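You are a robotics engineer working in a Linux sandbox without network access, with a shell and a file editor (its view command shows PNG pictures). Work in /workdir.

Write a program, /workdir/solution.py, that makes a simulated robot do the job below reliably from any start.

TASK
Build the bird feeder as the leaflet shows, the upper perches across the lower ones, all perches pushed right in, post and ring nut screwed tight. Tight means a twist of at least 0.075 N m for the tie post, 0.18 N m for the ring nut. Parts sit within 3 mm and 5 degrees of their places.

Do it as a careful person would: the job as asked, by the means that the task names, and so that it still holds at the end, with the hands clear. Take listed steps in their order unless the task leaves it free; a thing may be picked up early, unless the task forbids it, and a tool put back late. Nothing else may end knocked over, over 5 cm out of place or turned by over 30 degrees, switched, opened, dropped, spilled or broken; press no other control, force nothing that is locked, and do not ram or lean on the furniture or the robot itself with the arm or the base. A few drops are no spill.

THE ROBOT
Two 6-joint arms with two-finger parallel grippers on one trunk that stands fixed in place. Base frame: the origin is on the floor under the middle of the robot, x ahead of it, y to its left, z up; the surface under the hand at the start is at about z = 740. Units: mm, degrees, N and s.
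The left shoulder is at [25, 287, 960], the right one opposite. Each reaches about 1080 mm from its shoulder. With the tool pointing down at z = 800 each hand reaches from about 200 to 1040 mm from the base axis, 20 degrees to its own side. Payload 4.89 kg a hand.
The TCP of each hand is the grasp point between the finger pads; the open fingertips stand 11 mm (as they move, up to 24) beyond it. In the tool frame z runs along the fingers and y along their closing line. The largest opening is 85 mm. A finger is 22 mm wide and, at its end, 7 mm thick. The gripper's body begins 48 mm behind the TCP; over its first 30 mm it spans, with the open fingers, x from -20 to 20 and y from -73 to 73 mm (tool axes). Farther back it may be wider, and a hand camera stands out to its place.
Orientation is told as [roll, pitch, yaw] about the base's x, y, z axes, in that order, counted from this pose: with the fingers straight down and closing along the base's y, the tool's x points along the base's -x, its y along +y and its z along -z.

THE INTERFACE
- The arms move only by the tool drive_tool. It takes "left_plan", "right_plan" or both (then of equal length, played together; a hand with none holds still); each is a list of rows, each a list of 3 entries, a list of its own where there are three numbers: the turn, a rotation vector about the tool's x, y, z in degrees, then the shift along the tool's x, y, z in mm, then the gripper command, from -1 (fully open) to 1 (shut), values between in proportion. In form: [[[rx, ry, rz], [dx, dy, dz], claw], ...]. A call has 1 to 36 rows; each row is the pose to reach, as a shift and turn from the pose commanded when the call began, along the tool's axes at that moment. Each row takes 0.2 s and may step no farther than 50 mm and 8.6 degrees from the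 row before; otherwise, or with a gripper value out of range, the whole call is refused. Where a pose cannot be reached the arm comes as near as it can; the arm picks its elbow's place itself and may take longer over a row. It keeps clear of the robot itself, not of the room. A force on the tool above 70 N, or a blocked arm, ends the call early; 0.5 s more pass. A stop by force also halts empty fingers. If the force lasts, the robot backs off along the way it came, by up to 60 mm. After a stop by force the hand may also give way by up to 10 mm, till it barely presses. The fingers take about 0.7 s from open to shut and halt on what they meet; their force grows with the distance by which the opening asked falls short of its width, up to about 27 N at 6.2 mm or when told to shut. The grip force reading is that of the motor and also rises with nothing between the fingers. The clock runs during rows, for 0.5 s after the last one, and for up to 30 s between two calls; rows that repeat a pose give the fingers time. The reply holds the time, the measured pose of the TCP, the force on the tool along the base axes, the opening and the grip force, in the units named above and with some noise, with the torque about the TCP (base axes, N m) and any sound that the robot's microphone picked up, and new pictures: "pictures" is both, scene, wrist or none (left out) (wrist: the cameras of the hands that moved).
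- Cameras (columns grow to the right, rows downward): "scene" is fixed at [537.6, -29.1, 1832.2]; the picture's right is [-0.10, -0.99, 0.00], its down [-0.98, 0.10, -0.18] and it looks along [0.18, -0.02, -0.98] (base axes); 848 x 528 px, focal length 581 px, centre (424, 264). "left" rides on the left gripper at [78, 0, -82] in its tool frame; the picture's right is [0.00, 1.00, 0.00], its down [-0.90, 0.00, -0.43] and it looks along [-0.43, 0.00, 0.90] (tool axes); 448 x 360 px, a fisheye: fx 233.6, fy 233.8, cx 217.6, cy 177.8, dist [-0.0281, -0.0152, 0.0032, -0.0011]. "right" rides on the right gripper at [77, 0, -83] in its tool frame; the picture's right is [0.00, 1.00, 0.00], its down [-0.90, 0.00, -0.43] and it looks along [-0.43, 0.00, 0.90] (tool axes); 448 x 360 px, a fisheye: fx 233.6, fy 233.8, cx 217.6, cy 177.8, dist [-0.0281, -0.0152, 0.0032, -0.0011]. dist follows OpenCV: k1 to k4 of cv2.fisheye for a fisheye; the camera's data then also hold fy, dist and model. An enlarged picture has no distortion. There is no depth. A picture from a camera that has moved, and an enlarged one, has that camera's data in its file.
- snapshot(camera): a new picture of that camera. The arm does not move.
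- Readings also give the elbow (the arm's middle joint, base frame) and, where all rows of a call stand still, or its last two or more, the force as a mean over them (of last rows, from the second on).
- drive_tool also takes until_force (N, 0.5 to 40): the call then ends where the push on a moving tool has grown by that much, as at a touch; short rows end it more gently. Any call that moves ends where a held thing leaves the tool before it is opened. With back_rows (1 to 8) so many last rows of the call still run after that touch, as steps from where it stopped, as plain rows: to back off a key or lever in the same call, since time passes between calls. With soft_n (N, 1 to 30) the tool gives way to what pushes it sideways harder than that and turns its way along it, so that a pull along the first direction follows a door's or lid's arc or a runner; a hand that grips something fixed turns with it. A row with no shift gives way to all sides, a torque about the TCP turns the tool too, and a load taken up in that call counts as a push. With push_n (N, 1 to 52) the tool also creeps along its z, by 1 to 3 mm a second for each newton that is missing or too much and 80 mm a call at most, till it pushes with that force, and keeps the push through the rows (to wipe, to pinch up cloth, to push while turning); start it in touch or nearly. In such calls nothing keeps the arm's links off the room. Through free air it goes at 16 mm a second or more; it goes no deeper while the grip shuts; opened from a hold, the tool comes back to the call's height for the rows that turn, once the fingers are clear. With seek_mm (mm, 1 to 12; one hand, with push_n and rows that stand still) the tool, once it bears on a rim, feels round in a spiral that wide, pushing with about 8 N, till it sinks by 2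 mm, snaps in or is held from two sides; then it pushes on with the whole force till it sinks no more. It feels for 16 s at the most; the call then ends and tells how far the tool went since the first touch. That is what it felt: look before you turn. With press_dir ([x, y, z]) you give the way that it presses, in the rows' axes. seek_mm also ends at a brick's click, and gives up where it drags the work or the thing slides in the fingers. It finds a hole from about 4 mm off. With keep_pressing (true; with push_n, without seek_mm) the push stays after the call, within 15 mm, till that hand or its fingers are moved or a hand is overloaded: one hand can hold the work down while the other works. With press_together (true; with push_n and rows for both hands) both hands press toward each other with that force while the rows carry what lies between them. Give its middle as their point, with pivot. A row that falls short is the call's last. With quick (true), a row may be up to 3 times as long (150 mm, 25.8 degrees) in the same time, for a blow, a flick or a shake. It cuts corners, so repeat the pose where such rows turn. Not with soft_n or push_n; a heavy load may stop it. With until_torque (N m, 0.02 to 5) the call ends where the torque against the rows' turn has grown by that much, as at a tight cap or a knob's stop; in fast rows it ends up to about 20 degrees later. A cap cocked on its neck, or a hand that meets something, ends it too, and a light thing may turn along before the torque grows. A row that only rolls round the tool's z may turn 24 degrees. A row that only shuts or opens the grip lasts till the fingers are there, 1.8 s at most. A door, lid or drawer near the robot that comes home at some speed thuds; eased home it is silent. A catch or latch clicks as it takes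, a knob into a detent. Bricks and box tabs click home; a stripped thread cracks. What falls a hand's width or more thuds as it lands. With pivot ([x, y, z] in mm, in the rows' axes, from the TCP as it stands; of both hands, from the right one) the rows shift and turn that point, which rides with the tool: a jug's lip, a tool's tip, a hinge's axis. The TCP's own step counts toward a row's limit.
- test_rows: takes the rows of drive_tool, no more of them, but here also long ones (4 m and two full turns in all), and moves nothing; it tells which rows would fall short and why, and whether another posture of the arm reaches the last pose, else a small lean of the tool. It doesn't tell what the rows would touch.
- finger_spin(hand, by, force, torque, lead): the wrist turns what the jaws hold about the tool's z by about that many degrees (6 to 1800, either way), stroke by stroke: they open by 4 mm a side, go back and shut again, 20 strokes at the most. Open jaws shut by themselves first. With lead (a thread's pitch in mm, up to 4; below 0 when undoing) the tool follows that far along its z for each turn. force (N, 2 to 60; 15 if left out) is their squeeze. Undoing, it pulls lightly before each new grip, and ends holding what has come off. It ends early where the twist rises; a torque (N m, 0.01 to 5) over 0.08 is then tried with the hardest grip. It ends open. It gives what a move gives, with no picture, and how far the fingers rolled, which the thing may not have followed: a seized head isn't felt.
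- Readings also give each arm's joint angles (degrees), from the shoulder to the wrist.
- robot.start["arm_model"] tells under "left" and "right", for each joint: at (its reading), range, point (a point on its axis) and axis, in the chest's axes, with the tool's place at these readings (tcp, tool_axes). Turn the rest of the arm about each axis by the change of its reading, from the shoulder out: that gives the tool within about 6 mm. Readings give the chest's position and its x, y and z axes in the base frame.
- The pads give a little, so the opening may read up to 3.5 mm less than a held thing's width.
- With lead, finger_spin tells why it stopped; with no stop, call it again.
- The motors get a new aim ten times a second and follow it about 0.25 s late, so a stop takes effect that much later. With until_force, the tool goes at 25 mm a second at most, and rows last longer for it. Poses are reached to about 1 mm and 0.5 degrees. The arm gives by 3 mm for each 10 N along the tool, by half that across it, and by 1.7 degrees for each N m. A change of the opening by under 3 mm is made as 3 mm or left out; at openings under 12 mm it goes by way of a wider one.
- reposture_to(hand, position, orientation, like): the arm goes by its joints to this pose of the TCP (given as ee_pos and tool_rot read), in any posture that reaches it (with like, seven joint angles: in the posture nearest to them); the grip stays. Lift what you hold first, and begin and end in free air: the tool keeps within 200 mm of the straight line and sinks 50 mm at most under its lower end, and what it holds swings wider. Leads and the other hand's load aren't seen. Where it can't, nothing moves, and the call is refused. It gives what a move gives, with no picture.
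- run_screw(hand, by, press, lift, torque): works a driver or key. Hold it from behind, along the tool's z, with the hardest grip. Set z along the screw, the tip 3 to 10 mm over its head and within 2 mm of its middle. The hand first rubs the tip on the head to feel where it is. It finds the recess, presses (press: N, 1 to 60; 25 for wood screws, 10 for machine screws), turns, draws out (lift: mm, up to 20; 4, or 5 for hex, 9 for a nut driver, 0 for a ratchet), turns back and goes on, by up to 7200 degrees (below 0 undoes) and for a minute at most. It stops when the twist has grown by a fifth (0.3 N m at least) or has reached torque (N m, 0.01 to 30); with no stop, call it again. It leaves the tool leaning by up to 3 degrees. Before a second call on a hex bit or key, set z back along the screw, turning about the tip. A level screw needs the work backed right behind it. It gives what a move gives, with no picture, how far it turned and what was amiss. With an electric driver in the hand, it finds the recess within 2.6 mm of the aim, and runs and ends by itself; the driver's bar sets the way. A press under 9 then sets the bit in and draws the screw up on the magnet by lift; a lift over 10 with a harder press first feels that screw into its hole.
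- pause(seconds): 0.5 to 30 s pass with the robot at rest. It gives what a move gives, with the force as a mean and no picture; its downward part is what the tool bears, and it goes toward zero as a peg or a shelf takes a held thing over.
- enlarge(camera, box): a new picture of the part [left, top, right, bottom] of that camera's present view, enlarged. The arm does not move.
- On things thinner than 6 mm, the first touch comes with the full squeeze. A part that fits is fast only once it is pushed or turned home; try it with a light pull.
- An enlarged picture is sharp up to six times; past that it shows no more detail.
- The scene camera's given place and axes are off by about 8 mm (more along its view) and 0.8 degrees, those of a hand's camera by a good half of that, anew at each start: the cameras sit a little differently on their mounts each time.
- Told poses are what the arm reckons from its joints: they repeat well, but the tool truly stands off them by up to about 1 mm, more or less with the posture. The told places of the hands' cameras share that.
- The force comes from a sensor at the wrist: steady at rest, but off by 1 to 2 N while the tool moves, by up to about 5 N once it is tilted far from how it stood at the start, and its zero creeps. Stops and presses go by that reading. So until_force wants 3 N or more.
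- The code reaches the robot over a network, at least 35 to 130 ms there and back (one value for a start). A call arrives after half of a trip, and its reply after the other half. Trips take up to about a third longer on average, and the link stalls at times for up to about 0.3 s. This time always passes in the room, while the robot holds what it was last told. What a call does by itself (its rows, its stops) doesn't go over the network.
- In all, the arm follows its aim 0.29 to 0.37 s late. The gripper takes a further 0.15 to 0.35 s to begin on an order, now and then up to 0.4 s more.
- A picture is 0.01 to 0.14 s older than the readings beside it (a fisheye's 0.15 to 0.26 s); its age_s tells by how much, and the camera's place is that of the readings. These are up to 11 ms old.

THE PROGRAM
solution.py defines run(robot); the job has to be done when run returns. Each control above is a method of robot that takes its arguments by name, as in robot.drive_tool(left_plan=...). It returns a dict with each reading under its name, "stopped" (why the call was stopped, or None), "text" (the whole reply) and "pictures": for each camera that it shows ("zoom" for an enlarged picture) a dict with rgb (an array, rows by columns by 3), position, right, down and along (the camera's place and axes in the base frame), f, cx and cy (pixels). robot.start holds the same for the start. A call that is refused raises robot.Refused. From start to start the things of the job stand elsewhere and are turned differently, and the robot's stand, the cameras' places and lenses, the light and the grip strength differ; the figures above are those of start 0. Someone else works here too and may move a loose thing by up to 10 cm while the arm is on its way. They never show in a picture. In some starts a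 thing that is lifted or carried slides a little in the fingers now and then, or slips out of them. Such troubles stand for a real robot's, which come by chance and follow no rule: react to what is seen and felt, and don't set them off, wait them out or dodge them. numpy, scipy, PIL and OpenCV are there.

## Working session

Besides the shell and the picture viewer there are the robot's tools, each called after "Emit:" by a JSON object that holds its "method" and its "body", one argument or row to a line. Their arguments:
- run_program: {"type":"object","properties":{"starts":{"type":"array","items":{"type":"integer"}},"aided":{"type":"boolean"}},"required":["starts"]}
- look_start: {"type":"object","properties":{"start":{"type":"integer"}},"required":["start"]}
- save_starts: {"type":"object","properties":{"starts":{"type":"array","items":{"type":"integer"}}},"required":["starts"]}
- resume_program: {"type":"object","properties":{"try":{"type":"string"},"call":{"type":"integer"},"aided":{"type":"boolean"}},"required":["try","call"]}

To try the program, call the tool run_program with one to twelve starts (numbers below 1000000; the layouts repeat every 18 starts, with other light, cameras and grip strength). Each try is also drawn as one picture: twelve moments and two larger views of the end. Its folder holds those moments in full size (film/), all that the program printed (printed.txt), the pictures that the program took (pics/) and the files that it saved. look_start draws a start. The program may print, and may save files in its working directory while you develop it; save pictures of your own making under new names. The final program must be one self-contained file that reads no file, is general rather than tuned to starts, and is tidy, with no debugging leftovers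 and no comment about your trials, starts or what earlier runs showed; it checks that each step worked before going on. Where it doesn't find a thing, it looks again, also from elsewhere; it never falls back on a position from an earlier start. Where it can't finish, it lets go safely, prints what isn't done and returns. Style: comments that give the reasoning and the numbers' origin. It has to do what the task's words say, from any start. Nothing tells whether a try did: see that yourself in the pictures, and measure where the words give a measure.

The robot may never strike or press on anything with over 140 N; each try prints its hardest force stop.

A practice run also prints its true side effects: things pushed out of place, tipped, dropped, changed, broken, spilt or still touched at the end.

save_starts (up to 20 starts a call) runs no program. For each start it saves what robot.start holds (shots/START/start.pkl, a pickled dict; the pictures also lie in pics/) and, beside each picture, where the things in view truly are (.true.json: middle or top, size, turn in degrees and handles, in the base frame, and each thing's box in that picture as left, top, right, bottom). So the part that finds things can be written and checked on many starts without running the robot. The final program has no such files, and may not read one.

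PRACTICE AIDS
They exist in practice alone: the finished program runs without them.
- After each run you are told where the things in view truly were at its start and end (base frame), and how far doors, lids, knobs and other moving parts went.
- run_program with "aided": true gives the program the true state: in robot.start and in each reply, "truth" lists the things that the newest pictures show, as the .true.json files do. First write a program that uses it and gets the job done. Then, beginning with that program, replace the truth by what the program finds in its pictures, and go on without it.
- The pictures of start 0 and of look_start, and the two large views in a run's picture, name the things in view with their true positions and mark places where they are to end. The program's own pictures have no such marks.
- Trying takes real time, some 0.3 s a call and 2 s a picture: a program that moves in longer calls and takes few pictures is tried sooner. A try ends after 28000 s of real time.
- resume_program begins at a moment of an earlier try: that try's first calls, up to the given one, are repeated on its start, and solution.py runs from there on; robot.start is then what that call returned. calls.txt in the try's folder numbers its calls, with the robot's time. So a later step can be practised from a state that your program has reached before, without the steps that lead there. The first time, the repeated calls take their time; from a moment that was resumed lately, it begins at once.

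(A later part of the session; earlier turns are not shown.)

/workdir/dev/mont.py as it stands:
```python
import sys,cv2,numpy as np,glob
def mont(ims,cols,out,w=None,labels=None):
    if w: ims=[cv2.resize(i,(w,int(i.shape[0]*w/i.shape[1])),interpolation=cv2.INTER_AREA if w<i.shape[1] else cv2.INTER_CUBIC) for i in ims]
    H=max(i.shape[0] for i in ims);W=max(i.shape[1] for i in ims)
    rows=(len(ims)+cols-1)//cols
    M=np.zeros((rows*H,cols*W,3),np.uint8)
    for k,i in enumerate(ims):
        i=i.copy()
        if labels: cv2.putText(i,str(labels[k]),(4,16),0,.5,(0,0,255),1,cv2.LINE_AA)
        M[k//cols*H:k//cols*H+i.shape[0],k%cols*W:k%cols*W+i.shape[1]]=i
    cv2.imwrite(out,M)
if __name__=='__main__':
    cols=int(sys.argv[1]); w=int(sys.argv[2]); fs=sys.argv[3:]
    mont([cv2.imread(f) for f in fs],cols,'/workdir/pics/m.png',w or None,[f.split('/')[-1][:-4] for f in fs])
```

```bash
cd /workdir; sed -i 's#d=$(ls -d /workdir/runs/$1\* | head -1)#d=$(ls -d /workdir/runs/$1* | head -1)#' lg; W=210 ./lg 018_start37 16 | cut -c1-250 | head -120
```

```text
=== 16 washer call 459 sim 1129s real
 plan R 10.7 z[0. 0. -1.] x[-1. 0. -0.] z[-0. 0. -1.] x[-0.9 -0.5 0. ]
 plan L None
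 plan R 10.7 z[0. 0. -1.] x[-1. 0. -0.] z[-0. 0. -1.] x[-0.9 -0.5 0. ]
 #460 1136s r 20 p[860.2 -353.8 834.7] r[0. -0. -0.] F[-0.5 0.1 0.1] g39.1
 #461 1138s r 1 p[860.3 -353.8 834.6] r[0. -0. -0.] F[-0.3 0.2 0.2] g33.1
 #462 fit washer 0.66 n154 at [859. -354.3 753.4] moved [-0.8 0.2 2.1 -0.2 -0.3 -1.1] vs truth [0. -2.3 0.4]
 #462 fit washer 0.65 n154 at [859. -354.3 753.5] moved [-0. 0. 0. 0. -0.1 -0.3] vs truth [-0. -2.3 0.5]
 plan R 9.7 z[0. 0. -1.] x[-1. 0. -0.] z[-0. 0. -1.] x[-0.9 -0.5 0. ]
 #463 1139s r 2 p[858.8 -353.9 839. ] r[0. 0. -1.] F[0.4 0. -0.5] g33.1
 #464 1143s r 15 {'until_force': 5} p[859. -353.5 774. ] r[0. 0. -1.] F[-0.2 -0.5 -0.8] g33.1
 #465 1145s r 1 p[859. -353.5 774. ] r[0. 0. -2.] F[-0.3 -0.7 -0.8] g22.1
 #466 1147s r 9 p[858.5 -354.3 819.1] r[0. 0. -2.] F[0. -0.1 -1.1] g22.1
 plan R 3.8 z[-0. 0. -1.] x[-0.9 -0.5 0. ]
 #467 1152s r 21 p[732.3 46.9 1029.4] r[0. 0. 30.] F[0.1 -0.6 -0.2] g22.1
 #468 fit washer 0.43 n133 at [732.4 46.2 1008.6] moved [0.3 0.1 0.3 0. -0.2 0. ] vs truth [1.4 -1.8 -0.4]
 #468 fit washer 0.43 n133 at [732.4 46.2 1008.6] moved [0.3 0.1 0.3 0. -0.2 0.1] vs truth [1.4 -1.8 -0.4]
 #469 fit dish 0.60 n199 at [734.8 47.3 753.3] moved [0. -0.1 -0.2 -0. -0.1 -0.1] vs truth [1.8 -1.7 -0.7]
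 #470 fit roof 0.53 n475 at [734.5 47. 953.8] moved [-0.3 0.1 1.4 0.2 -0.3 -0.2] vs truth [0.5 -2. 0.8]
 #471 1155s r 2 p[734. 47.1 1019.4] r[0. 0. 30.] F[0.1 -0.6 -0.4] g22.1
 #472 1160s r 21 {'until_force': 8} p[734.1 47.9 995.8] r[0. -0. 30.] F[-0.7 -0.7 6.9] g22.1
 left -1.2 8
 #473 1161s r 2 p[734.2 48.1 996. ] r[-0. -1. 30.] F[-0.5 -1.2 -0.4] g22.1
 #474 1162s r 1 p[734.2 48.1 996. ] r[0. -1. 30.] F[-0.1 -0.4 -0.2] g32.9
 #475 1165s r 9 p[733.9 47.2 1060.4] r[0. -1. 30.] F[0. -0.1 -1.8] g32.9
 #476 fit dish 0.61 n194 at [734.8 47.6 753.9] moved [-0.7 -0.5 -0.9 -0. -0.1 0.2] vs truth [1.8 -1.4 -0.1]
 #477 fit washer 0.57 n150 at [734.5 47.2 975.8] moved [-0.7 1.3 0.4 -0.1 0. 0. ] vs truth [0.5 -1.8 0.8]
 #477 fit washer 0.54 n150 at [734.2 47.1 976.3] moved [-0.6 1.1 0.9 -0.1 -0. 0. ] vs truth [0.2 -1.9 1.3]
 #477 fit washer 0.57 n150 at [734.5 47.3 975.6] moved [-0.7 1.4 0.2 -0.1 0.1 -0. ] vs truth [0.5 -1.7 0.6]
 check washer [(0.57, array([-0.7, 1.3, 0.4, -0.1, 0. , 0. ])), (0.54, array([-0.6, 1.1, 0.9, -0.1, -0. , 0. ])), (0.57, array([-0.7, 1.4, 0.2, -0.1, 0.1, -0. ]))]
=== 17 ring nut call 477 sim 1165s real
 plan L None
 plan L 5.1 z[0. -0.9 -0.5] x[0. 0.5 -0.9]
 plan L 7.7 z[0.9 0. -0.5] x[-0.5 0. -0.9]
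 plan L None
 plan L 5.1 z[0. -0.9 -0.5] x[0. 0.5 -0.9]
 #478 1174s r 23 p[349.5 -398.8 981.7] r[-0. 0. -0.] F[0.4 -0.6 -0.5] g32.9
 #479 1182s l 27 p[733.2 130.1 916.2] r[1. -60. -90.] F[1.6 1.9 -2.5] g66.8
 #480 fit dish 0.47 n560 at [731.8 49. 753.7] moved [-3. 1.4 -0.2 -0.3 0.4 0.1] vs truth [-1.2 -0. -0.3]
 plan L 5.2 z[0. -0.9 -0.5] x[-0. 0.5 -0.9]
 #481 1184s l 2 p[732.4 132. 916.4] r[0. -60. -90.] F[1.4 1.4 -2.8] g66.8
 #482 1188s l 16 {'until_force': 5} p[731.7 76.1 882.8] r[-0. -60. -89.] F[1.8 1.5 -1.7] g66.8
 #483 1190s l 1 p[731.6 76.2 882.9] r[-0. -60. -89.] F[1.7 1.5 -1.8] g55.9
 plan R 12.1 z[0.4 -0.2 -0.9] x[-0.8 0.3 -0.5] z[0.8 -0.2 -0.5] x[0.5 -0.1 0.9]
 plan R 12.1 z[0.4 -0.2 -0.9] x[-0.8 0.3 -0.5] z[0.8 -0.2 -0.5] x[0.5 -0.1 0.9]
 #484 1194s r 13 p[664.1 -334.9 828.9] r[-3. -30. -21.] F[0.7 -1.4 -0.4] g32.9
 #485 1196s r 1 p[664.1 -335. 828.9] r[-3. -30. -21.] F[0.7 -1.3 -0.2] g36.0
 #486 fit ring nut 0.20 n241 at [689.4 -344.5 755.2] moved [-0.6 5.2 0.3 0.3 -1.4 0.6]
 recognised ring nut 0.43 at [687.3 -342.9 756.9] up [0.9 -0.1 -0.3]
 #486 fit ring nut 0.43 n225 at [687.3 -342.9 756.8] moved [0. -0. -0. -0. -0.1 -0. ]
 plan R 11.9 z[0.5 -0.3 -0.8] x[-0.8 0.3 -0.6] z[0.9 -0.2 -0.3] x[0.3 -0.1 1. ]
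 #487 1200s r 2 p[658.3 -321.2 831.3] r[-7. -34. -20.] F[0.3 -0.9 -1.2] g36.0
 #488 1204s r 16 {'until_force': 5} p[689.4 -341.7 777.7] r[-7. -34. -20.] F[-0.4 -0.5 -0.8] g36.0
 #489 1206s r 1 p[689.3 -341.7 777.7] r[-7. -34. -20.] F[-0.4 -0.7 -0.8] g23.6
 #490 1208s r 9 p[689.3 -341.5 822.4] r[-7. -34. -20.] F[0.1 -1.2 -1.6] g23.6
 plan R None
 #491 1210s l 1 p[731.7 76.3 882.9] r[-0. -60. -89.] F[2. 1.6 -1.9] g67.2
 #492 1212s l 9 p[731.2 131.6 915.2] r[-0. -60. -89.] F[1.7 1.6 -2.9] g67.2
 plan R 15.8 z[-0.1 0.2 -1. ] x[0.5 -0.8 -0.3]
 #493 1220s l 29 p[349.7 401.1 979.3] r[-0. 0. -0.] F[-0.5 1.2 0.3] g67.2
 #494 1228s r 33 p[696.4 -164.4 824.7] r[0. -15. 120.] F[-0.3 -0.1 -0.8] g23.6
 #495 1232s r 26 {'until_force': 4} p[696.2 -164.9 786.2] r[0. -15. 120.] F[-0.3 0. 0.1] g23.6 STOP: the force on the tool changed by as much as was asked
 #496 1234s r 1 p[696.1 -164.8 786.2] r[0. -15. 120.] F[0.1 -0.2 -0.2] g34.8
 #497 1236s r 9 p[704.8 -179.8 849.5] r[0. -15. 120.] F[-0.2 0.3 -1. ] g34.8
 plan L None
 plan L 5.1 z[0. -0.9 -0.5] x[-0. 0.5 -0.9]
 plan L 7.7 z[0.9 0. -0.5] x[-0.5 -0. -0.9]
 plan L None
 plan L 5.1 z[0. -0.9 -0.5] x[-0. 0.5 -0.9]
 #498 1245s r 21 p[351.8 -400.4 981.6] r[-0. 0. 0.] F[0.4 -0.1 -0.6] g34.8
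 #499 1251s l 22 p[732. 131.5 915.8] r[0. -60. -90.] F[1.6 1.4 -2.8] g67.2
 #500 fit dish 0.51 n529 at [731.7 49. 753.6] moved [-0.1 0.1 -0. -0.1 0.2 -0. ] vs truth [-1.3 0. -0.4]
 plan L 5.2 z[0. -0.9 -0.5] x[-0. 0.5 -0.9]
 #501 1253s l 2 p[732.6 132.6 914.7] r[-0. -60. -89.] F[1. 1.3 -2.7] g67.2
 #502 1257s l 15 {'until_force': 5} p[731.7 76.8 883.4] r[-0. -60. -89.] F[1.2 2.1 -3.1] g67.2
 #503 1259s l 1 p[731.6 76.8 883.5] r[-0. -60. -90.] F[1.4 2.1 -2.9] g55.9
 plan R 7.3 z[-0.4 0.6 -0.7] x[-0.4 0.6 0.7] z[0.7 0.2 -0.7] x[-0.7 -0.2 -0.7]
 plan R 7.3 z[-0.4 0.6 -0.7] x[-0.4 0.6 0.7] z[0.7 0.2 -0.7] x[-0.7 -0.2 -0.7]
 #504 1266s r 18 p[722. -211.3 823.6] r[0. 45. -60.] F[-1. 1.2 0.5] g34.8
 #505 fit ring nut 0.37 n205 at [694.1 -175.1 759.6] moved [-6. -3. -7.2 -0. -0.1 3.3]
 recognised ring nut 0.49 at [694. -174.9 759. ] up [-0.6 0.8 0. ]
 #505 fit ring nut 0.49 n213 at [694. -174.9 759. ] moved [0. -0. 0. -0. -0. -0.]
 plan R 11.0 z[-0.3 0.6 -0.7] x[-0.5 0.5 0.7] z[0.7 0.2 -0.7] x[-0.7 -0.2 -0.7]
 #506 1270s r 3 p[711.1 -215.6 821.9] r[10. 44. -50.] F[-0.7 1.5 -0.7] g34.8
 #507 1273s r 16 {'until_force': 5} p[693.1 -178.1 780.1] r[10. 45. -50.] F[-0.6 1.4 -0.9] g34.8 STOP: the force on the tool changed by as much as was asked
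 #508 1275s r 6 p[711.6 -216. 821.6] r[10. 45. -50.] F[-0.9 1.1 -0.9] g34.8
!!! ring nut: a finger met something on its way in
 #509 1276s r pause {'seconds': 0.5} p[711.6 -215.9 821.5] r[10. 45. -50.] F[-0.8 1.2 -1. ] g34.8
 #510 1278s r pause {'seconds': 0.5} p[711.6 -215.9 821.5] r[10. 45. -50.] F[-0.9 1.1 -1.1] g34.8
 #511 1279s l 1 p[731.6 76.8 883.5] r[-0. -60. -90.] F[1.1 1.7 -3.1] g67.2
 #512 1282s l 9 p[731.5 133.6 915.7] r[-0. -60. -90.] F[1.5 0.2 -3.2] g67.2
 #513 1286s r 17 p[348.9 -398.3 979.7] r[-0. 0. -0.] F[0.5 0. -0.5] g34.8
 #514 1293s l 30 p[350. 399.1 980.6] r[0. -0. -0.] F[-1. 1.4 0.8] g67.2
 #515 1294s r 2 p[350. -400.1 979.9] r[-0. 0. -0.] F[0.6 -0.1 0. ] g34.8
 #531 fit feeder 0.42 n632 at [732.4 47.9 864.9] moved [1.2 -1.2 0.2 0.1 -0.4 0.1] vs truth [-0.6 -1.1 -8.1]
 #531 fit leaflet 0.75 n283 at [1105.9 44.8 875.9] moved [-5.7 0. 7.3 0.1 -0.8 0. ]
 #531 fit ring nut 0.47 n242 at [694.7 -175.6 759. ] moved [0.7 -0.7 0. -0.1 -0.5 0.8]
 plan L None
 plan L 5.1 z[0. -0.9 -0.5] x[-0. 0.5 -0.9]
 plan L 7.7 z[0.9 0. -0.5] x[-0.5 -0. -0.9]
 plan L None
 plan L 5.1 z[0. -0.9 -0.5] x[-0. 0.5 -0.9]
 #532 1306s l 22 p[733.2 132. 915. ] r[0. -60. -90.] F[1.1 1.6 -2. ] g67.2
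 #533 fit dish 0.49 n555 at [731.6 49. 753.8] moved [-1.2 1.2 -0.2 -0.2 0.2 -0.1] vs truth [-1.4 -0. -0.2]
 plan L 5.2 z[0. -0.9 -0.5] x[-0. 0.5 -0.9]
 #534 1308s l 2 p[732.5 132.7 916.3] r[-1. -60. -89.] F[1.3 1.3 -2.6] g67.2
 #535 1312s l 16 {'until_force': 5} p[731.8 76.5 882.6] r[0. -60. -90.] F[1.2 1.3 -2.8] g67.2
 #536 1314s l 1 p[731.8 76.7 882.6] r[0. -60. -90.] F[1. 1.2 -2.6] g55.9
 plan R 10.3 z[-0. 0.3 -1. ] x[-0.6 0.8 0.2] z[0.9 0.3 -0.3] x[-0.3 -0.1 -1. ]
 plan R 10.3 z[-0. 0.3 -1. ] x[-0.6 0.8 0.2] z[0.9 0.3 -0.3] x[-0.3 -0.1 -1. ]
 #537 1319s r 17 p[690.8 -187.4 841.7] r[8. 14. -54.] F[-0.5 0.1 -0.6] g34.8
 #538 fit ring nut 0.43 n228 at [694.8 -175.4 761.2] moved [0.1 0.2 2.2 0.3 -0.3 0.2]
 recognised ring nut 0.43 at [694.8 -175.4 761.5] up [-0.6 0.8 0. ]
 plan R 9.4 z[-0. 0.3 -1. ] x[-0.6 0.8 0.3] z[0.9 0.3 -0.3] x[-0.3 -0.1 -1. ]
 #539 1324s r 2 p[690.2 -188.6 843.1] r[8. 15. -54.] F[-0.4 0.1 -0.2] g34.8
 #540 1328s r 16 {'until_force': 5} p[688.2 -170.4 781.7] r[8. 14. -54.] F[-0.8 -0.6 3.5] g34.8
 #541 1330s r 1 p[689. -170.2 782.7] r[8. 14. -54.] F[1.8 1.6 4.8] g23.6
 #542 1332s r 9 p[688. -170.4 825.3] r[8. 14. -54.] F[-0.3 0.4 -0.8] g23.6
 plan R None
 #543 1334s l 1 p[731.8 76.7 882.6] r[0. -60. -90.] F[1. 1.3 -2.8] g67.2
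```

```bash
cd /workdir; ls runs/018_start37/fits | grep ring | head -30; python3 dev/mont.py 4 400 $(ls runs/018_start37/fits/*ringnut.jpg | head -8); W=210 ./lg 018_start37 17 | sed -n '80,400p' | grep -E "plan R|ring|!!!|STOP" | cut -c1-170 | head -50
```

```text
0486_ringnut.jpg
0486_ringnut.pkl
0505_ringnut.jpg
0505_ringnut.pkl
0531_ringnut.jpg
0531_ringnut.pkl
0538_ringnut.jpg
0538_ringnut.pkl
0557_ringnut.jpg
0557_ringnut.pkl
0559_ringnut.jpg
0559_ringnut.pkl
0578_ringnut.jpg
0578_ringnut.pkl
0580_ringnut.jpg
0580_ringnut.pkl
0599_ringnut.jpg
0599_ringnut.pkl
 plan R 10.3 z[-0. 0.3 -1. ] x[-0.6 0.8 0.2] z[0.9 0.3 -0.3] x[-0.3 -0.1 -1. ]
 #538 fit ring nut 0.43 n228 at [694.8 -175.4 761.2] moved [0.1 0.2 2.2 0.3 -0.3 0.2]
 recognised ring nut 0.43 at [694.8 -175.4 761.5] up [-0.6 0.8 0. ]
 plan R 9.4 z[-0. 0.3 -1. ] x[-0.6 0.8 0.3] z[0.9 0.3 -0.3] x[-0.3 -0.1 -1. ]
 plan R None
 plan R 33.1 z[-0.3 0.3 -0.9] x[-1. -0.1 0.2]
 #547 1353s r 26 {'until_force': 4} p[692.4 -176.6 782.3] r[16. 14. 4.] F[-0.7 0.4 0.7] g23.6 STOP: the force on the tool changed by as much as was asked
 plan R 8.0 z[-0.5 0. -0.9] x[-0.9 0. 0.5] z[0.8 0.2 -0.5] x[-0.5 -0.1 -0.9]
 plan R 8.0 z[-0.5 0. -0.9] x[-0.9 0. 0.5] z[0.8 0.2 -0.5] x[-0.5 -0.1 -0.9]
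 #557 fit ring nut 0.39 n187 at [699. -172.1 760.6] moved [-1. -0.1 -0.6 -4.5 0. -1.8]
 recognised ring nut 0.44 at [698.9 -172.1 760.2] up [-0.7 0.8 0. ]
 #557 fit ring nut 0.44 n184 at [698.9 -172.1 760.2] moved [0. -0. 0. -0. 0. 0.]
 plan R 9.5 z[-0.3 0.1 -1. ] x[-1. 0. 0.3] z[0.9 0.3 -0.3] x[-0.3 -0.1 -1. ]
 #559 fit ring nut 0.43 n228 at [699.1 -172. 760. ] moved [0.2 0.1 -0.2 0.5 -0.3 0.2]
 recognised ring nut 0.42 at [699. -172.2 760.1] up [-0.5 0.8 0. ]
 #559 fit ring nut 0.42 n229 at [699. -172.2 760.1] moved [-0. -0. -0. 0. 0. -0.]
 plan R 9.2 z[-0.2 0.1 -1. ] x[-1. 0. 0.3] z[0.9 0.3 -0.3] x[-0.3 -0.1 -1. ]
 plan R None
 plan R 35.3 z[-0.3 0.3 -0.9] x[-1. -0.1 0.2]
 #568 1426s r 26 {'until_force': 4} p[691.8 -176.3 778.5] r[16. 14. 4.] F[0. 1. 0.4] g24.0 STOP: the force on the tool changed by as much as was asked
 plan R 7.8 z[-0.5 -0. -0.9] x[-0.9 -0. 0.5] z[0.8 0.2 -0.5] x[-0.5 -0.1 -0.9]
 plan R 7.8 z[-0.5 -0. -0.9] x[-0.9 -0. 0.5] z[0.8 0.2 -0.5] x[-0.5 -0.1 -0.9]
 #578 fit ring nut 0.28 n192 at [699.9 -171.6 761.6] moved [-0.6 0.5 0. -2.2 0.4 -1.3]
 recognised ring nut 0.49 at [700.1 -173.8 759.3] up [0.1 1. 0. ]
 #578 fit ring nut 0.49 n165 at [700.1 -173.8 759.3] moved [0. 0. 0. 0. -0. -0.]
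 plan R 10.5 z[-0.2 0.1 -1. ] x[-1. -0. 0.2] z[0.9 0.3 -0.3] x[-0.3 -0.1 -1. ]
 #580 fit ring nut 0.47 n206 at [699.9 -173.7 760.8] moved [-0.2 0.1 1.4 -0.4 -0.1 0.3]
 recognised ring nut 0.49 at [699.9 -173.7 760.7] up [-0.3 0.9 0. ]
 plan R 9.0 z[-0.2 0.1 -1. ] x[-1. -0. 0.2] z[0.9 0.3 -0.3] x[-0.3 -0.1 -1. ]
 plan R None
 plan R 32.9 z[-0.3 -0. -1. ] x[-1. 0. 0.3]
 #589 1493s r 25 {'until_force': 4} p[691.2 -172.2 777.8] r[-0. 15. -0.] F[-1. 0.4 -0.4] g23.6 STOP: the force on the tool changed by as much as was asked
 plan R 8.2 z[-0.3 0. -1. ] x[-1. 0. 0.3] z[0.9 0.3 -0.3] x[-0.3 -0.1 -1. ]
 plan R 8.2 z[-0.3 0. -1. ] x[-1. 0. 0.3] z[0.9 0.3 -0.3] x[-0.3 -0.1 -1. ]
 #599 fit ring nut 0.47 n202 at [699.7 -173.8 761.2] moved [0.1 -1.9 0.7 0.8 -1.8 -0.5]
 recognised ring nut 0.51 at [699.8 -173.2 761. ] up [-0.3 1. 0. ]
 #599 fit ring nut 0.29 n212 at [699.4 -174.2 760.8] moved [-0.4 -0.4 0. 0. 0. -0.2]
 plan R 8.3 z[-0.2 0. -1. ] x[-1. 0. 0.2] z[0.9 0.3 -0.3] x[-0.3 -0.1 -1. ]
 plan R None
 plan R 32.9 z[-0.3 0. -1. ] x[-1. 0. 0.3]
 #608 1555s r 26 {'until_force': 4} p[691.1 -172.4 778.1] r[0. 15. -0.] F[-0.6 -0.1 -0.4] g23.2 STOP: the force on the tool changed by as much as was asked
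!!! GAVE UP 17 ring nut
```

View /workdir/pics/m.png

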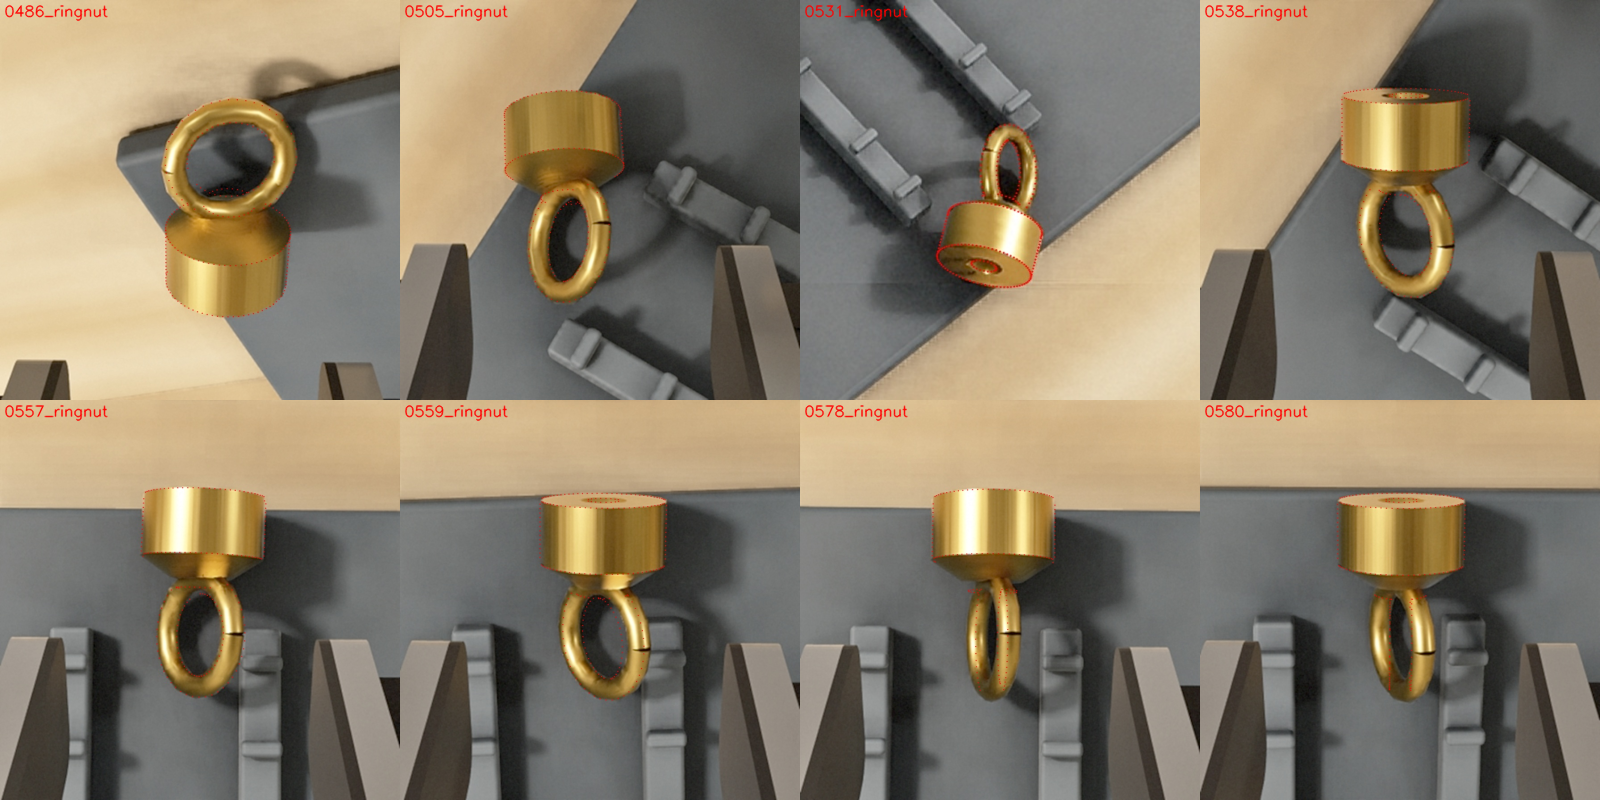

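```bash
cd /workdir; for s in 36 45 37; do W=170 ./lg 018_start$s 8 14 | grep -E "fit tube|!!!" | head -14; done; python3 dev/mont.py 4 400 $(ls runs/018_start36/fits/*tube.jpg | head -5) $(ls runs/018_start45/fits/*tube.jpg | head -4)  $(ls runs/018_start37/fits/*tube.jpg | head -3)
```

```text
 #228 fit tube 0.44 n645 at [755.4 194.6 769. ] moved [1.3 -0.6 0.4 0. -0. -0. ] vs truth [1.4 0.6 0. ]
 #228 fit tube 0.44 n644 at [755.4 194.6 769. ] moved [-0.1 0. 0. -0. -0.1 0. ] vs truth [1.4 0.6 0. ]
 #229 fit tube 0.35 n668 at [773.2 281.1 769.1] moved [-0.6 -0.6 0. 0.3 0.4 0.1] vs truth [1.2 0.1 0.1]
 #235 fit tube 0.21 n540 at [695.1 -49.6 1025.2] moved [0.2 -0.3 -0. -0.1 -0. 0. ] vs truth [1.1 0.4 0.2]
 #235 fit tube 0.21 n540 at [695.1 -49.6 1025.2] moved [0.2 -0.3 -0.1 -0. -0. 0. ] vs truth [1.1 0.4 0.2]
!!! tube 1: the tube does not sit in the hand as it did
 #258 fit tube 0.71 n668 at [771.8 281.4 769.2] moved [-1.4 0.3 0.1 -0.3 -0.2 0.1] vs truth [-0.2 0.4 0.2]
 #258 fit tube 0.39 n668 at [860. 95.7 768.6] moved [-3.8 -0.9 -0.6 3.8 2. -1.9] vs truth [-2. -0.3 3.6]
 #260 fit tube 0.44 n655 at [773.5 281.4 768.8] moved [1.6 -0.1 -0.4 0.1 -0.1 -0.1] vs truth [1.5 0.4 -0.2]
 #260 fit tube 0.44 n655 at [773.5 281.4 768.8] moved [0.5 -0.1 -0.2 -0.1 -0. 0. ] vs truth [1.5 0.4 -0.2]
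 #266 fit tube 0.20 n560 at [696.8 -47.6 1025.4] moved [-0.6 0.7 -0.1 0.1 -0.1 0.2] vs truth [0.8 0.4 0.4]
 #266 fit tube 0.20 n583 at [696.6 -48.2 1025.4] moved [-0.5 -0. -0.2 1.4 -0.1 1.6] vs truth [0.6 -0.2 0.4]
!!! tube 1: the tube does not sit in the hand as it did
 #289 fit tube 0.58 n668 at [714.6 272.9 769.7] moved [-1.5 1.2 1.2 -0.1 0.1 0.5] vs truth [-0.4 0.9 0.7]
 #232 fit tube 0.60 n668 at [866.3 349.8 768.8] moved [-0.6 0.7 -0.3 -0.1 0.1 0.1] vs truth [0.3 1.8 -0.2]
 #232 fit tube 0.60 n668 at [866.3 349.9 768.8] moved [0.4 -0.1 -0.2 -0.1 0. 0. ] vs truth [0.3 1.9 -0.2]
 #239 fit tube 0.22 n554 at [787.8 -11.8 1025.3] moved [-0. 1.2 0.2 0.2 0.2 0.3] vs truth [-0.2 1.2 -0.7]
 #239 fit tube 0.23 n552 at [787.9 -11.8 1025.2] moved [0. 1.2 0.3 0.2 0.5 0.3] vs truth [-0.1 1.2 -0.8]
!!! tube 1: the tube does not sit in the hand as it did
 #262 fit tube 0.76 n668 at [922.7 196.7 770.2] moved [-1. 1.1 1.3 -0.1 -0.1 0.4] vs truth [-1.3 0.7 1.2]
 #262 fit tube 0.56 n668 at [743.8 318.5 770.4] moved [-2.3 -1.5 1. -0.1 0. 0.1] vs truth [-1.2 0.5 1.4]
 #264 fit tube 0.57 n668 at [924.4 197.8 768.7] moved [1.7 1. -1.5 0. 0.1 0.1] vs truth [0.4 1.8 -0.3]
 #264 fit tube 0.57 n668 at [924.4 197.8 768.7] moved [0.3 -0.5 -0.3 -0. 0. 0. ] vs truth [0.4 1.8 -0.3]
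 #270 fit tube 0.22 n549 at [791.3 -11.8 1026.1] moved [-1.4 -0. 0.9 0. 0.2 0.1] vs truth [0.3 1.2 0.1]
 #270 fit tube 0.23 n547 at [791.6 -11.7 1026.1] moved [-1.5 0. 1.2 -0. 0.3 0.2] vs truth [0.6 1.3 0.1]
!!! tube 1: the tube does not sit in the hand as it did
 #293 fit tube 0.77 n668 at [923. 195. 770.1] moved [-1.4 -1.1 1.1 0.1 0.1 -0.1] vs truth [-1. 1. 1.1]
 #293 fit tube 0.56 n668 at [743.8 318.3 770.9] moved [-0. -0.1 0.4 -0. 0. 0. ] vs truth [-1.2 0.3 1.9]
 #233 fit tube 0.56 n668 at [752.8 339.1 768.8] moved [-1.2 0.7 -1.6 0.1 0. 0. ] vs truth [-1.2 0.1 -0.2]
 #233 fit tube 0.56 n668 at [752.8 339.1 768.8] moved [0.5 0.1 -0.2 0. -0. 0. ] vs truth [-1.2 0.1 -0.2]
 #239 fit tube 0.31 n544 at [731.5 30.8 1025.2] moved [0.4 0.5 -0.2 -0.2 0.2 -0.2] vs truth [-2.5 -0.2 0.2]
 #239 fit tube 0.31 n545 at [731.5 30.9 1025.2] moved [0.4 0.6 -0.3 -0.4 0.2 -0.4] vs truth [-2.5 -0.1 0.2]
 #245 fit tube 0.29 n500 at [732.7 32.9 846.6] moved [0.3 0.3 -0.2 -0.2 0.1 -0.1] vs truth [-2.3 -0.1 -0.4]
 #245 fit tube 0.29 n504 at [732.7 33. 846.5] moved [-0.1 -0.1 0.1 -0.2 -0. -0.2] vs truth [-2.3 0. -0.5]
 #252 fit tube 0.42 n555 at [731.1 32.5 834.1] moved [-0.2 -0.1 0.2 0.1 -0.1 0.2] vs truth [-1.9 -0.5 0.1]
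 #252 fit tube 0.42 n555 at [731.1 32.5 834.1] moved [-0.2 -0.1 0.2 0.1 -0.1 0.2] vs truth [-1.9 -0.5 0.1]
 #252 fit tube 0.44 n514 at [731.2 32.5 834.1] moved [-0.2 -0.1 0.1 0.1 -0.1 0.2] vs truth [-1.8 -0.5 0.1]
 #289 fit tube 0.29 n401 at [786.4 220.3 769.4] moved [-0.2 -0.7 -1.3 1. -0.1 1.2] vs truth [-0.6 0.3 0.4]
 #416 fit tube 0.53 n668 at [785.5 220. 768.7] moved [-1.1 -1. -2. 1.3 -0.4 0.8] vs truth [-1.5 -0. -0.3]
 #416 fit tube 0.53 n668 at [785.4 220. 768.7] moved [0.7 0. -0.3 0. -0. 0. ] vs truth [-1.6 -0. -0.3]
 #422 fit tube 0.31 n546 at [731. 45.9 1024.6] moved [0. -0.1 0. -0.1 -0.1 -0.2] vs truth [-2. -0.1 -0.4]
 #422 fit tube 0.31 n547 at [731.1 45.9 1024.6] moved [0. -0. 0. -0.2 -0.1 -0.3] vs truth [-1.9 -0.1 -0.4]
```

View /workdir/pics/m.png

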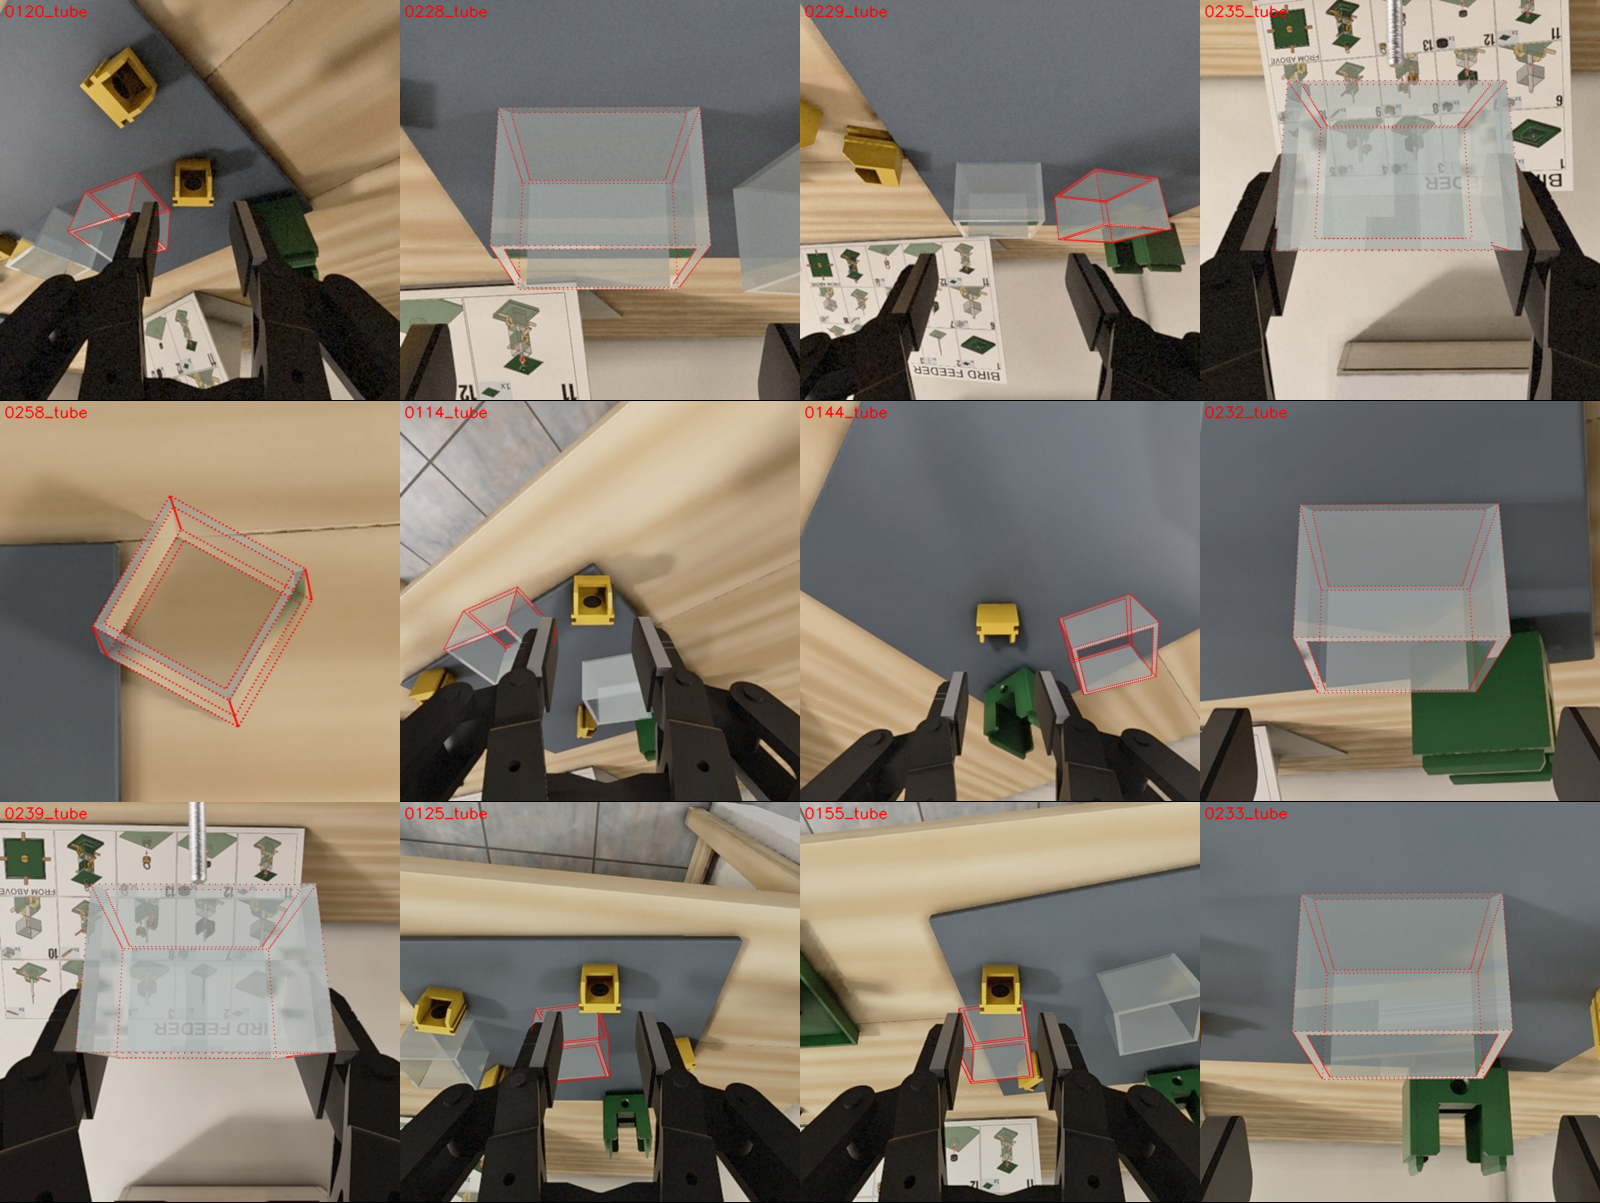

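```bash
cd /workdir; W=190 ./lg 018_start38 2 | grep -vE "plan|pause" | grep -E "post|holder|feeder|!!!|STOP|until|^ #[0-9]+ [0-9]+s r" | head -50; python3 dev/mont.py 4 400 $(ls runs/018_start38/fits/*{post,feeder}.jpg | sort | head -8)
```

```text
=== 2 post call 53 sim 131s real
 #54 138s r 24 p[347.7 -398.2 980.2] r[0. -0. -0.] F[0.8 0.3 0.2] g67.5
 #59 150s l 16 {'until_force': 5} p[686.9 18.9 772.5] r[-0. -30. -90.] F[1. 1.4 -0.4] g67.1
 #61 157s r 17 p[740.5 -398.7 899.5] r[-3. -32. -14.] F[0.1 0.9 1.6] g67.5
 #62 159s r 1 p[740.5 -398.7 899.6] r[-3. -32. -14.] F[-0.3 0.6 0.9] g23.5
 #63 fit feeder 0.06 n273 at [777.6 -411.9 759.5] moved [0. 1.3 -0.4 2.6 -0.7 0.2]
!!! post: a post is not where it was
 #68 168s r 14 p[349.8 -400.7 981.7] r[0. 0. 0.] F[0.2 -0.5 -0.1] g23.5
 #85 fit feeder 0.61 n371 at [685.7 0.1 753.9] moved [-0.9 -0.3 -0.1 -0. -0. -0.4] vs truth [-0.3 -0.9 -0.1]
 recognised holder 0.45 at [770.2 -381.2 787.1] up [-0. -0. 1.]
 recognised holder 0.34 at [706.7 -639.5 786.8] up [-0. 0.3 1. ]
 recognised holder 0.34 at [706.8 -640. 786.5] up [-0. 0.3 1. ]
 recognised holder 0.34 at [706.7 -639.1 787.1] up [-0. 0.3 1. ]
 recognised holder 0.44 at [769.9 -380. 788.1] up [-0. -0. 1.]
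 #89 191s l 16 {'until_force': 5} p[684.4 19.2 772.2] r[-0. -30. -90.] F[0.8 1.1 0.1] g67.5
 #91 197s r 14 p[736.7 -369.6 928. ] r[-1. -30. -14.] F[0. 0.2 0.3] g23.5
 #92 fit feeder 0.30 n274 at [771.4 -382.5 786.7] moved [1.2 -1.3 -0.4 6.8 -2.2 0.1]
 #93 199s r 3 p[734.3 -388.8 928.2] r[7. -29. -18.] F[0.3 0.9 0.6] g23.5
 #94 203s r 15 {'until_force': 5} p[765.6 -390.4 871.9] r[7. -30. -18.] F[0.3 0.2 0.4] g23.5
 #95 204s r 1 p[765.6 -390.4 871.9] r[7. -30. -18.] F[0.3 0.5 0.7] g12.3
 #96 207s r 9 p[765.7 -390.4 916.4] r[7. -30. -18.] F[0.5 0.9 0.2] g12.3
 #97 213s r 27 p[685.2 -4.3 909.8] r[0. -31. 89.] F[0.9 -0.3 -1.2] g12.3
 #98 fit post 0.49 n142 at [685.6 -0.4 901.1] moved [-0. -0.1 0. 0.2 0.1 -0.1] vs truth [0.6 -7.4 -0.9]
 #98 fit post 0.51 n151 at [685.7 1.8 900.9] moved [-1.7 -0.2 1.4 0.1 2. -0.1] vs truth [0.7 -5.2 -1.1]
 #101 215s r 2 p[686.2 -3.6 896.6] r[0. -30. 90.] F[1.2 0. -0.5] g12.3
 #102 218s r 16 {'until_force': 8} p[686.7 -3.4 892.3] r[0. -30. 90.] F[0.8 -0.2 -0.3] g12.3 STOP: the force on the tool changed by as much as was asked
 #103 220s r 5 {'until_force': 10} p[685.4 -2.9 898.8] r[0. -30. 90.] F[0.4 0. -1.4] g12.3
 #104 fit post 0.50 n129 at [685.7 1. 890.1] moved [-0. 0. 0. 0. -0. -0.] vs truth [0.7 -7. -0.9]
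 #104 fit post 0.52 n128 at [685.7 2.3 891.9] moved [-2.2 0.2 -0.9 0. -3.1 0. ] vs truth [0.7 -5.7 0.9]
 #106 221s r 2 p[684.4 -4.3 896.2] r[0. -30. 89.] F[1. 0.9 -0.7] g12.3
 #107 224s r 16 {'until_force': 8} p[685. -3.3 892.5] r[0. -30. 89.] F[1.1 0.8 0.9] g12.3 STOP: the force on the tool changed by as much as was asked
 #108 241s r 2 {'push_n': 10, 'seek_mm': 2, 'press_dir': [0.5029090607895396, -0.0007864296005842707, 0.864338971760655]} p[686.7 -2.1 891.7] r[0. -30. 88.] F[-0.7 0.1 7.1] g12.3 the right t
 #109 243s r 5 {'until_force': 10} p[685.4 -3.2 895.1] r[0. -30. 90.] F[0.4 0.1 -1. ] g12.3
 #110 fit post 0.53 n129 at [685.5 0.6 886.4] moved [-0.1 0.2 0. -0.1 -0.1 0.1] vs truth [0.5 -7.4 -1.6]
 #110 fit post 0.55 n128 at [685.5 3. 886.8] moved [-2.3 0.1 0.9 -0.2 1.2 0.1] vs truth [0.5 -5. -1.2]
 #112 244s r 2 p[684.9 -3.2 897.1] r[-0. -30. 90.] F[0.9 0.5 -0.8] g12.3
 #113 247s r 16 {'until_force': 8} p[685.4 -3. 891.6] r[-0. -30. 90.] F[0.1 -0.1 1. ] g12.3 STOP: the force on the tool changed by as much as was asked
 #114 256s r 2 {'push_n': 10, 'seek_mm': 3, 'press_dir': [0.4991102512383872, 0.004182460837834173, 0.8665283977632201]} p[689.2 -4.5 879.2] r[1. -30. 89.] F[1. 0.6 1.1] g12.3 the right tool
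 #115 257s r 1 p[689.2 -4.5 879.1] r[1. -30. 89.] F[0.6 0.6 0.2] g23.5
 #116 260s r 9 p[690.9 -37.4 935.2] r[1. -30. 89.] F[1.3 0.6 -0.4] g23.5
 #117 264s r 18 p[685. 1.5 1010.9] r[-0. 0. 29.] F[0.4 0. 1. ] g23.5
 #119 266s r 2 p[686.6 2.5 1011.6] r[0. 0. 29.] F[0.3 0. 0. ] g23.5
 #120 269s r 16 {'until_force': 5} p[685.9 2.2 958.4] r[-0. 0. 29.] F[0.4 0.5 1.6] g23.5 STOP: the force on the tool changed by as much as was asked
 #121 271s r 6 p[685.3 1.9 1011.7] r[-0. 0. 29.] F[0. 0. 0.] g23.5
!!! post: a finger met something on its way in
 #126 283s r 24 p[349. -400.1 979.9] r[0. 0. -0.] F[0.2 0.2 0.7] g23.5
 #143 fit feeder 0.45 n443 at [684.8 1.4 864.7] moved [-0.9 -0.1 -0.7 0.1 -0. -0. ]
 #147 303s l 16 {'until_force': 5} p[684. 19.5 771.6] r[0. -30. -91.] F[1.2 0.9 -0.3] g67.5
 #149 311s r 25 p[683.5 1.8 1008.9] r[-0. -0. 14.] F[0.8 0.1 0.6] g23.5
 #151 312s r 2 p[684.9 1.5 1011.2] r[0. 0. 15.] F[0.8 0.1 0.5] g23.5
```

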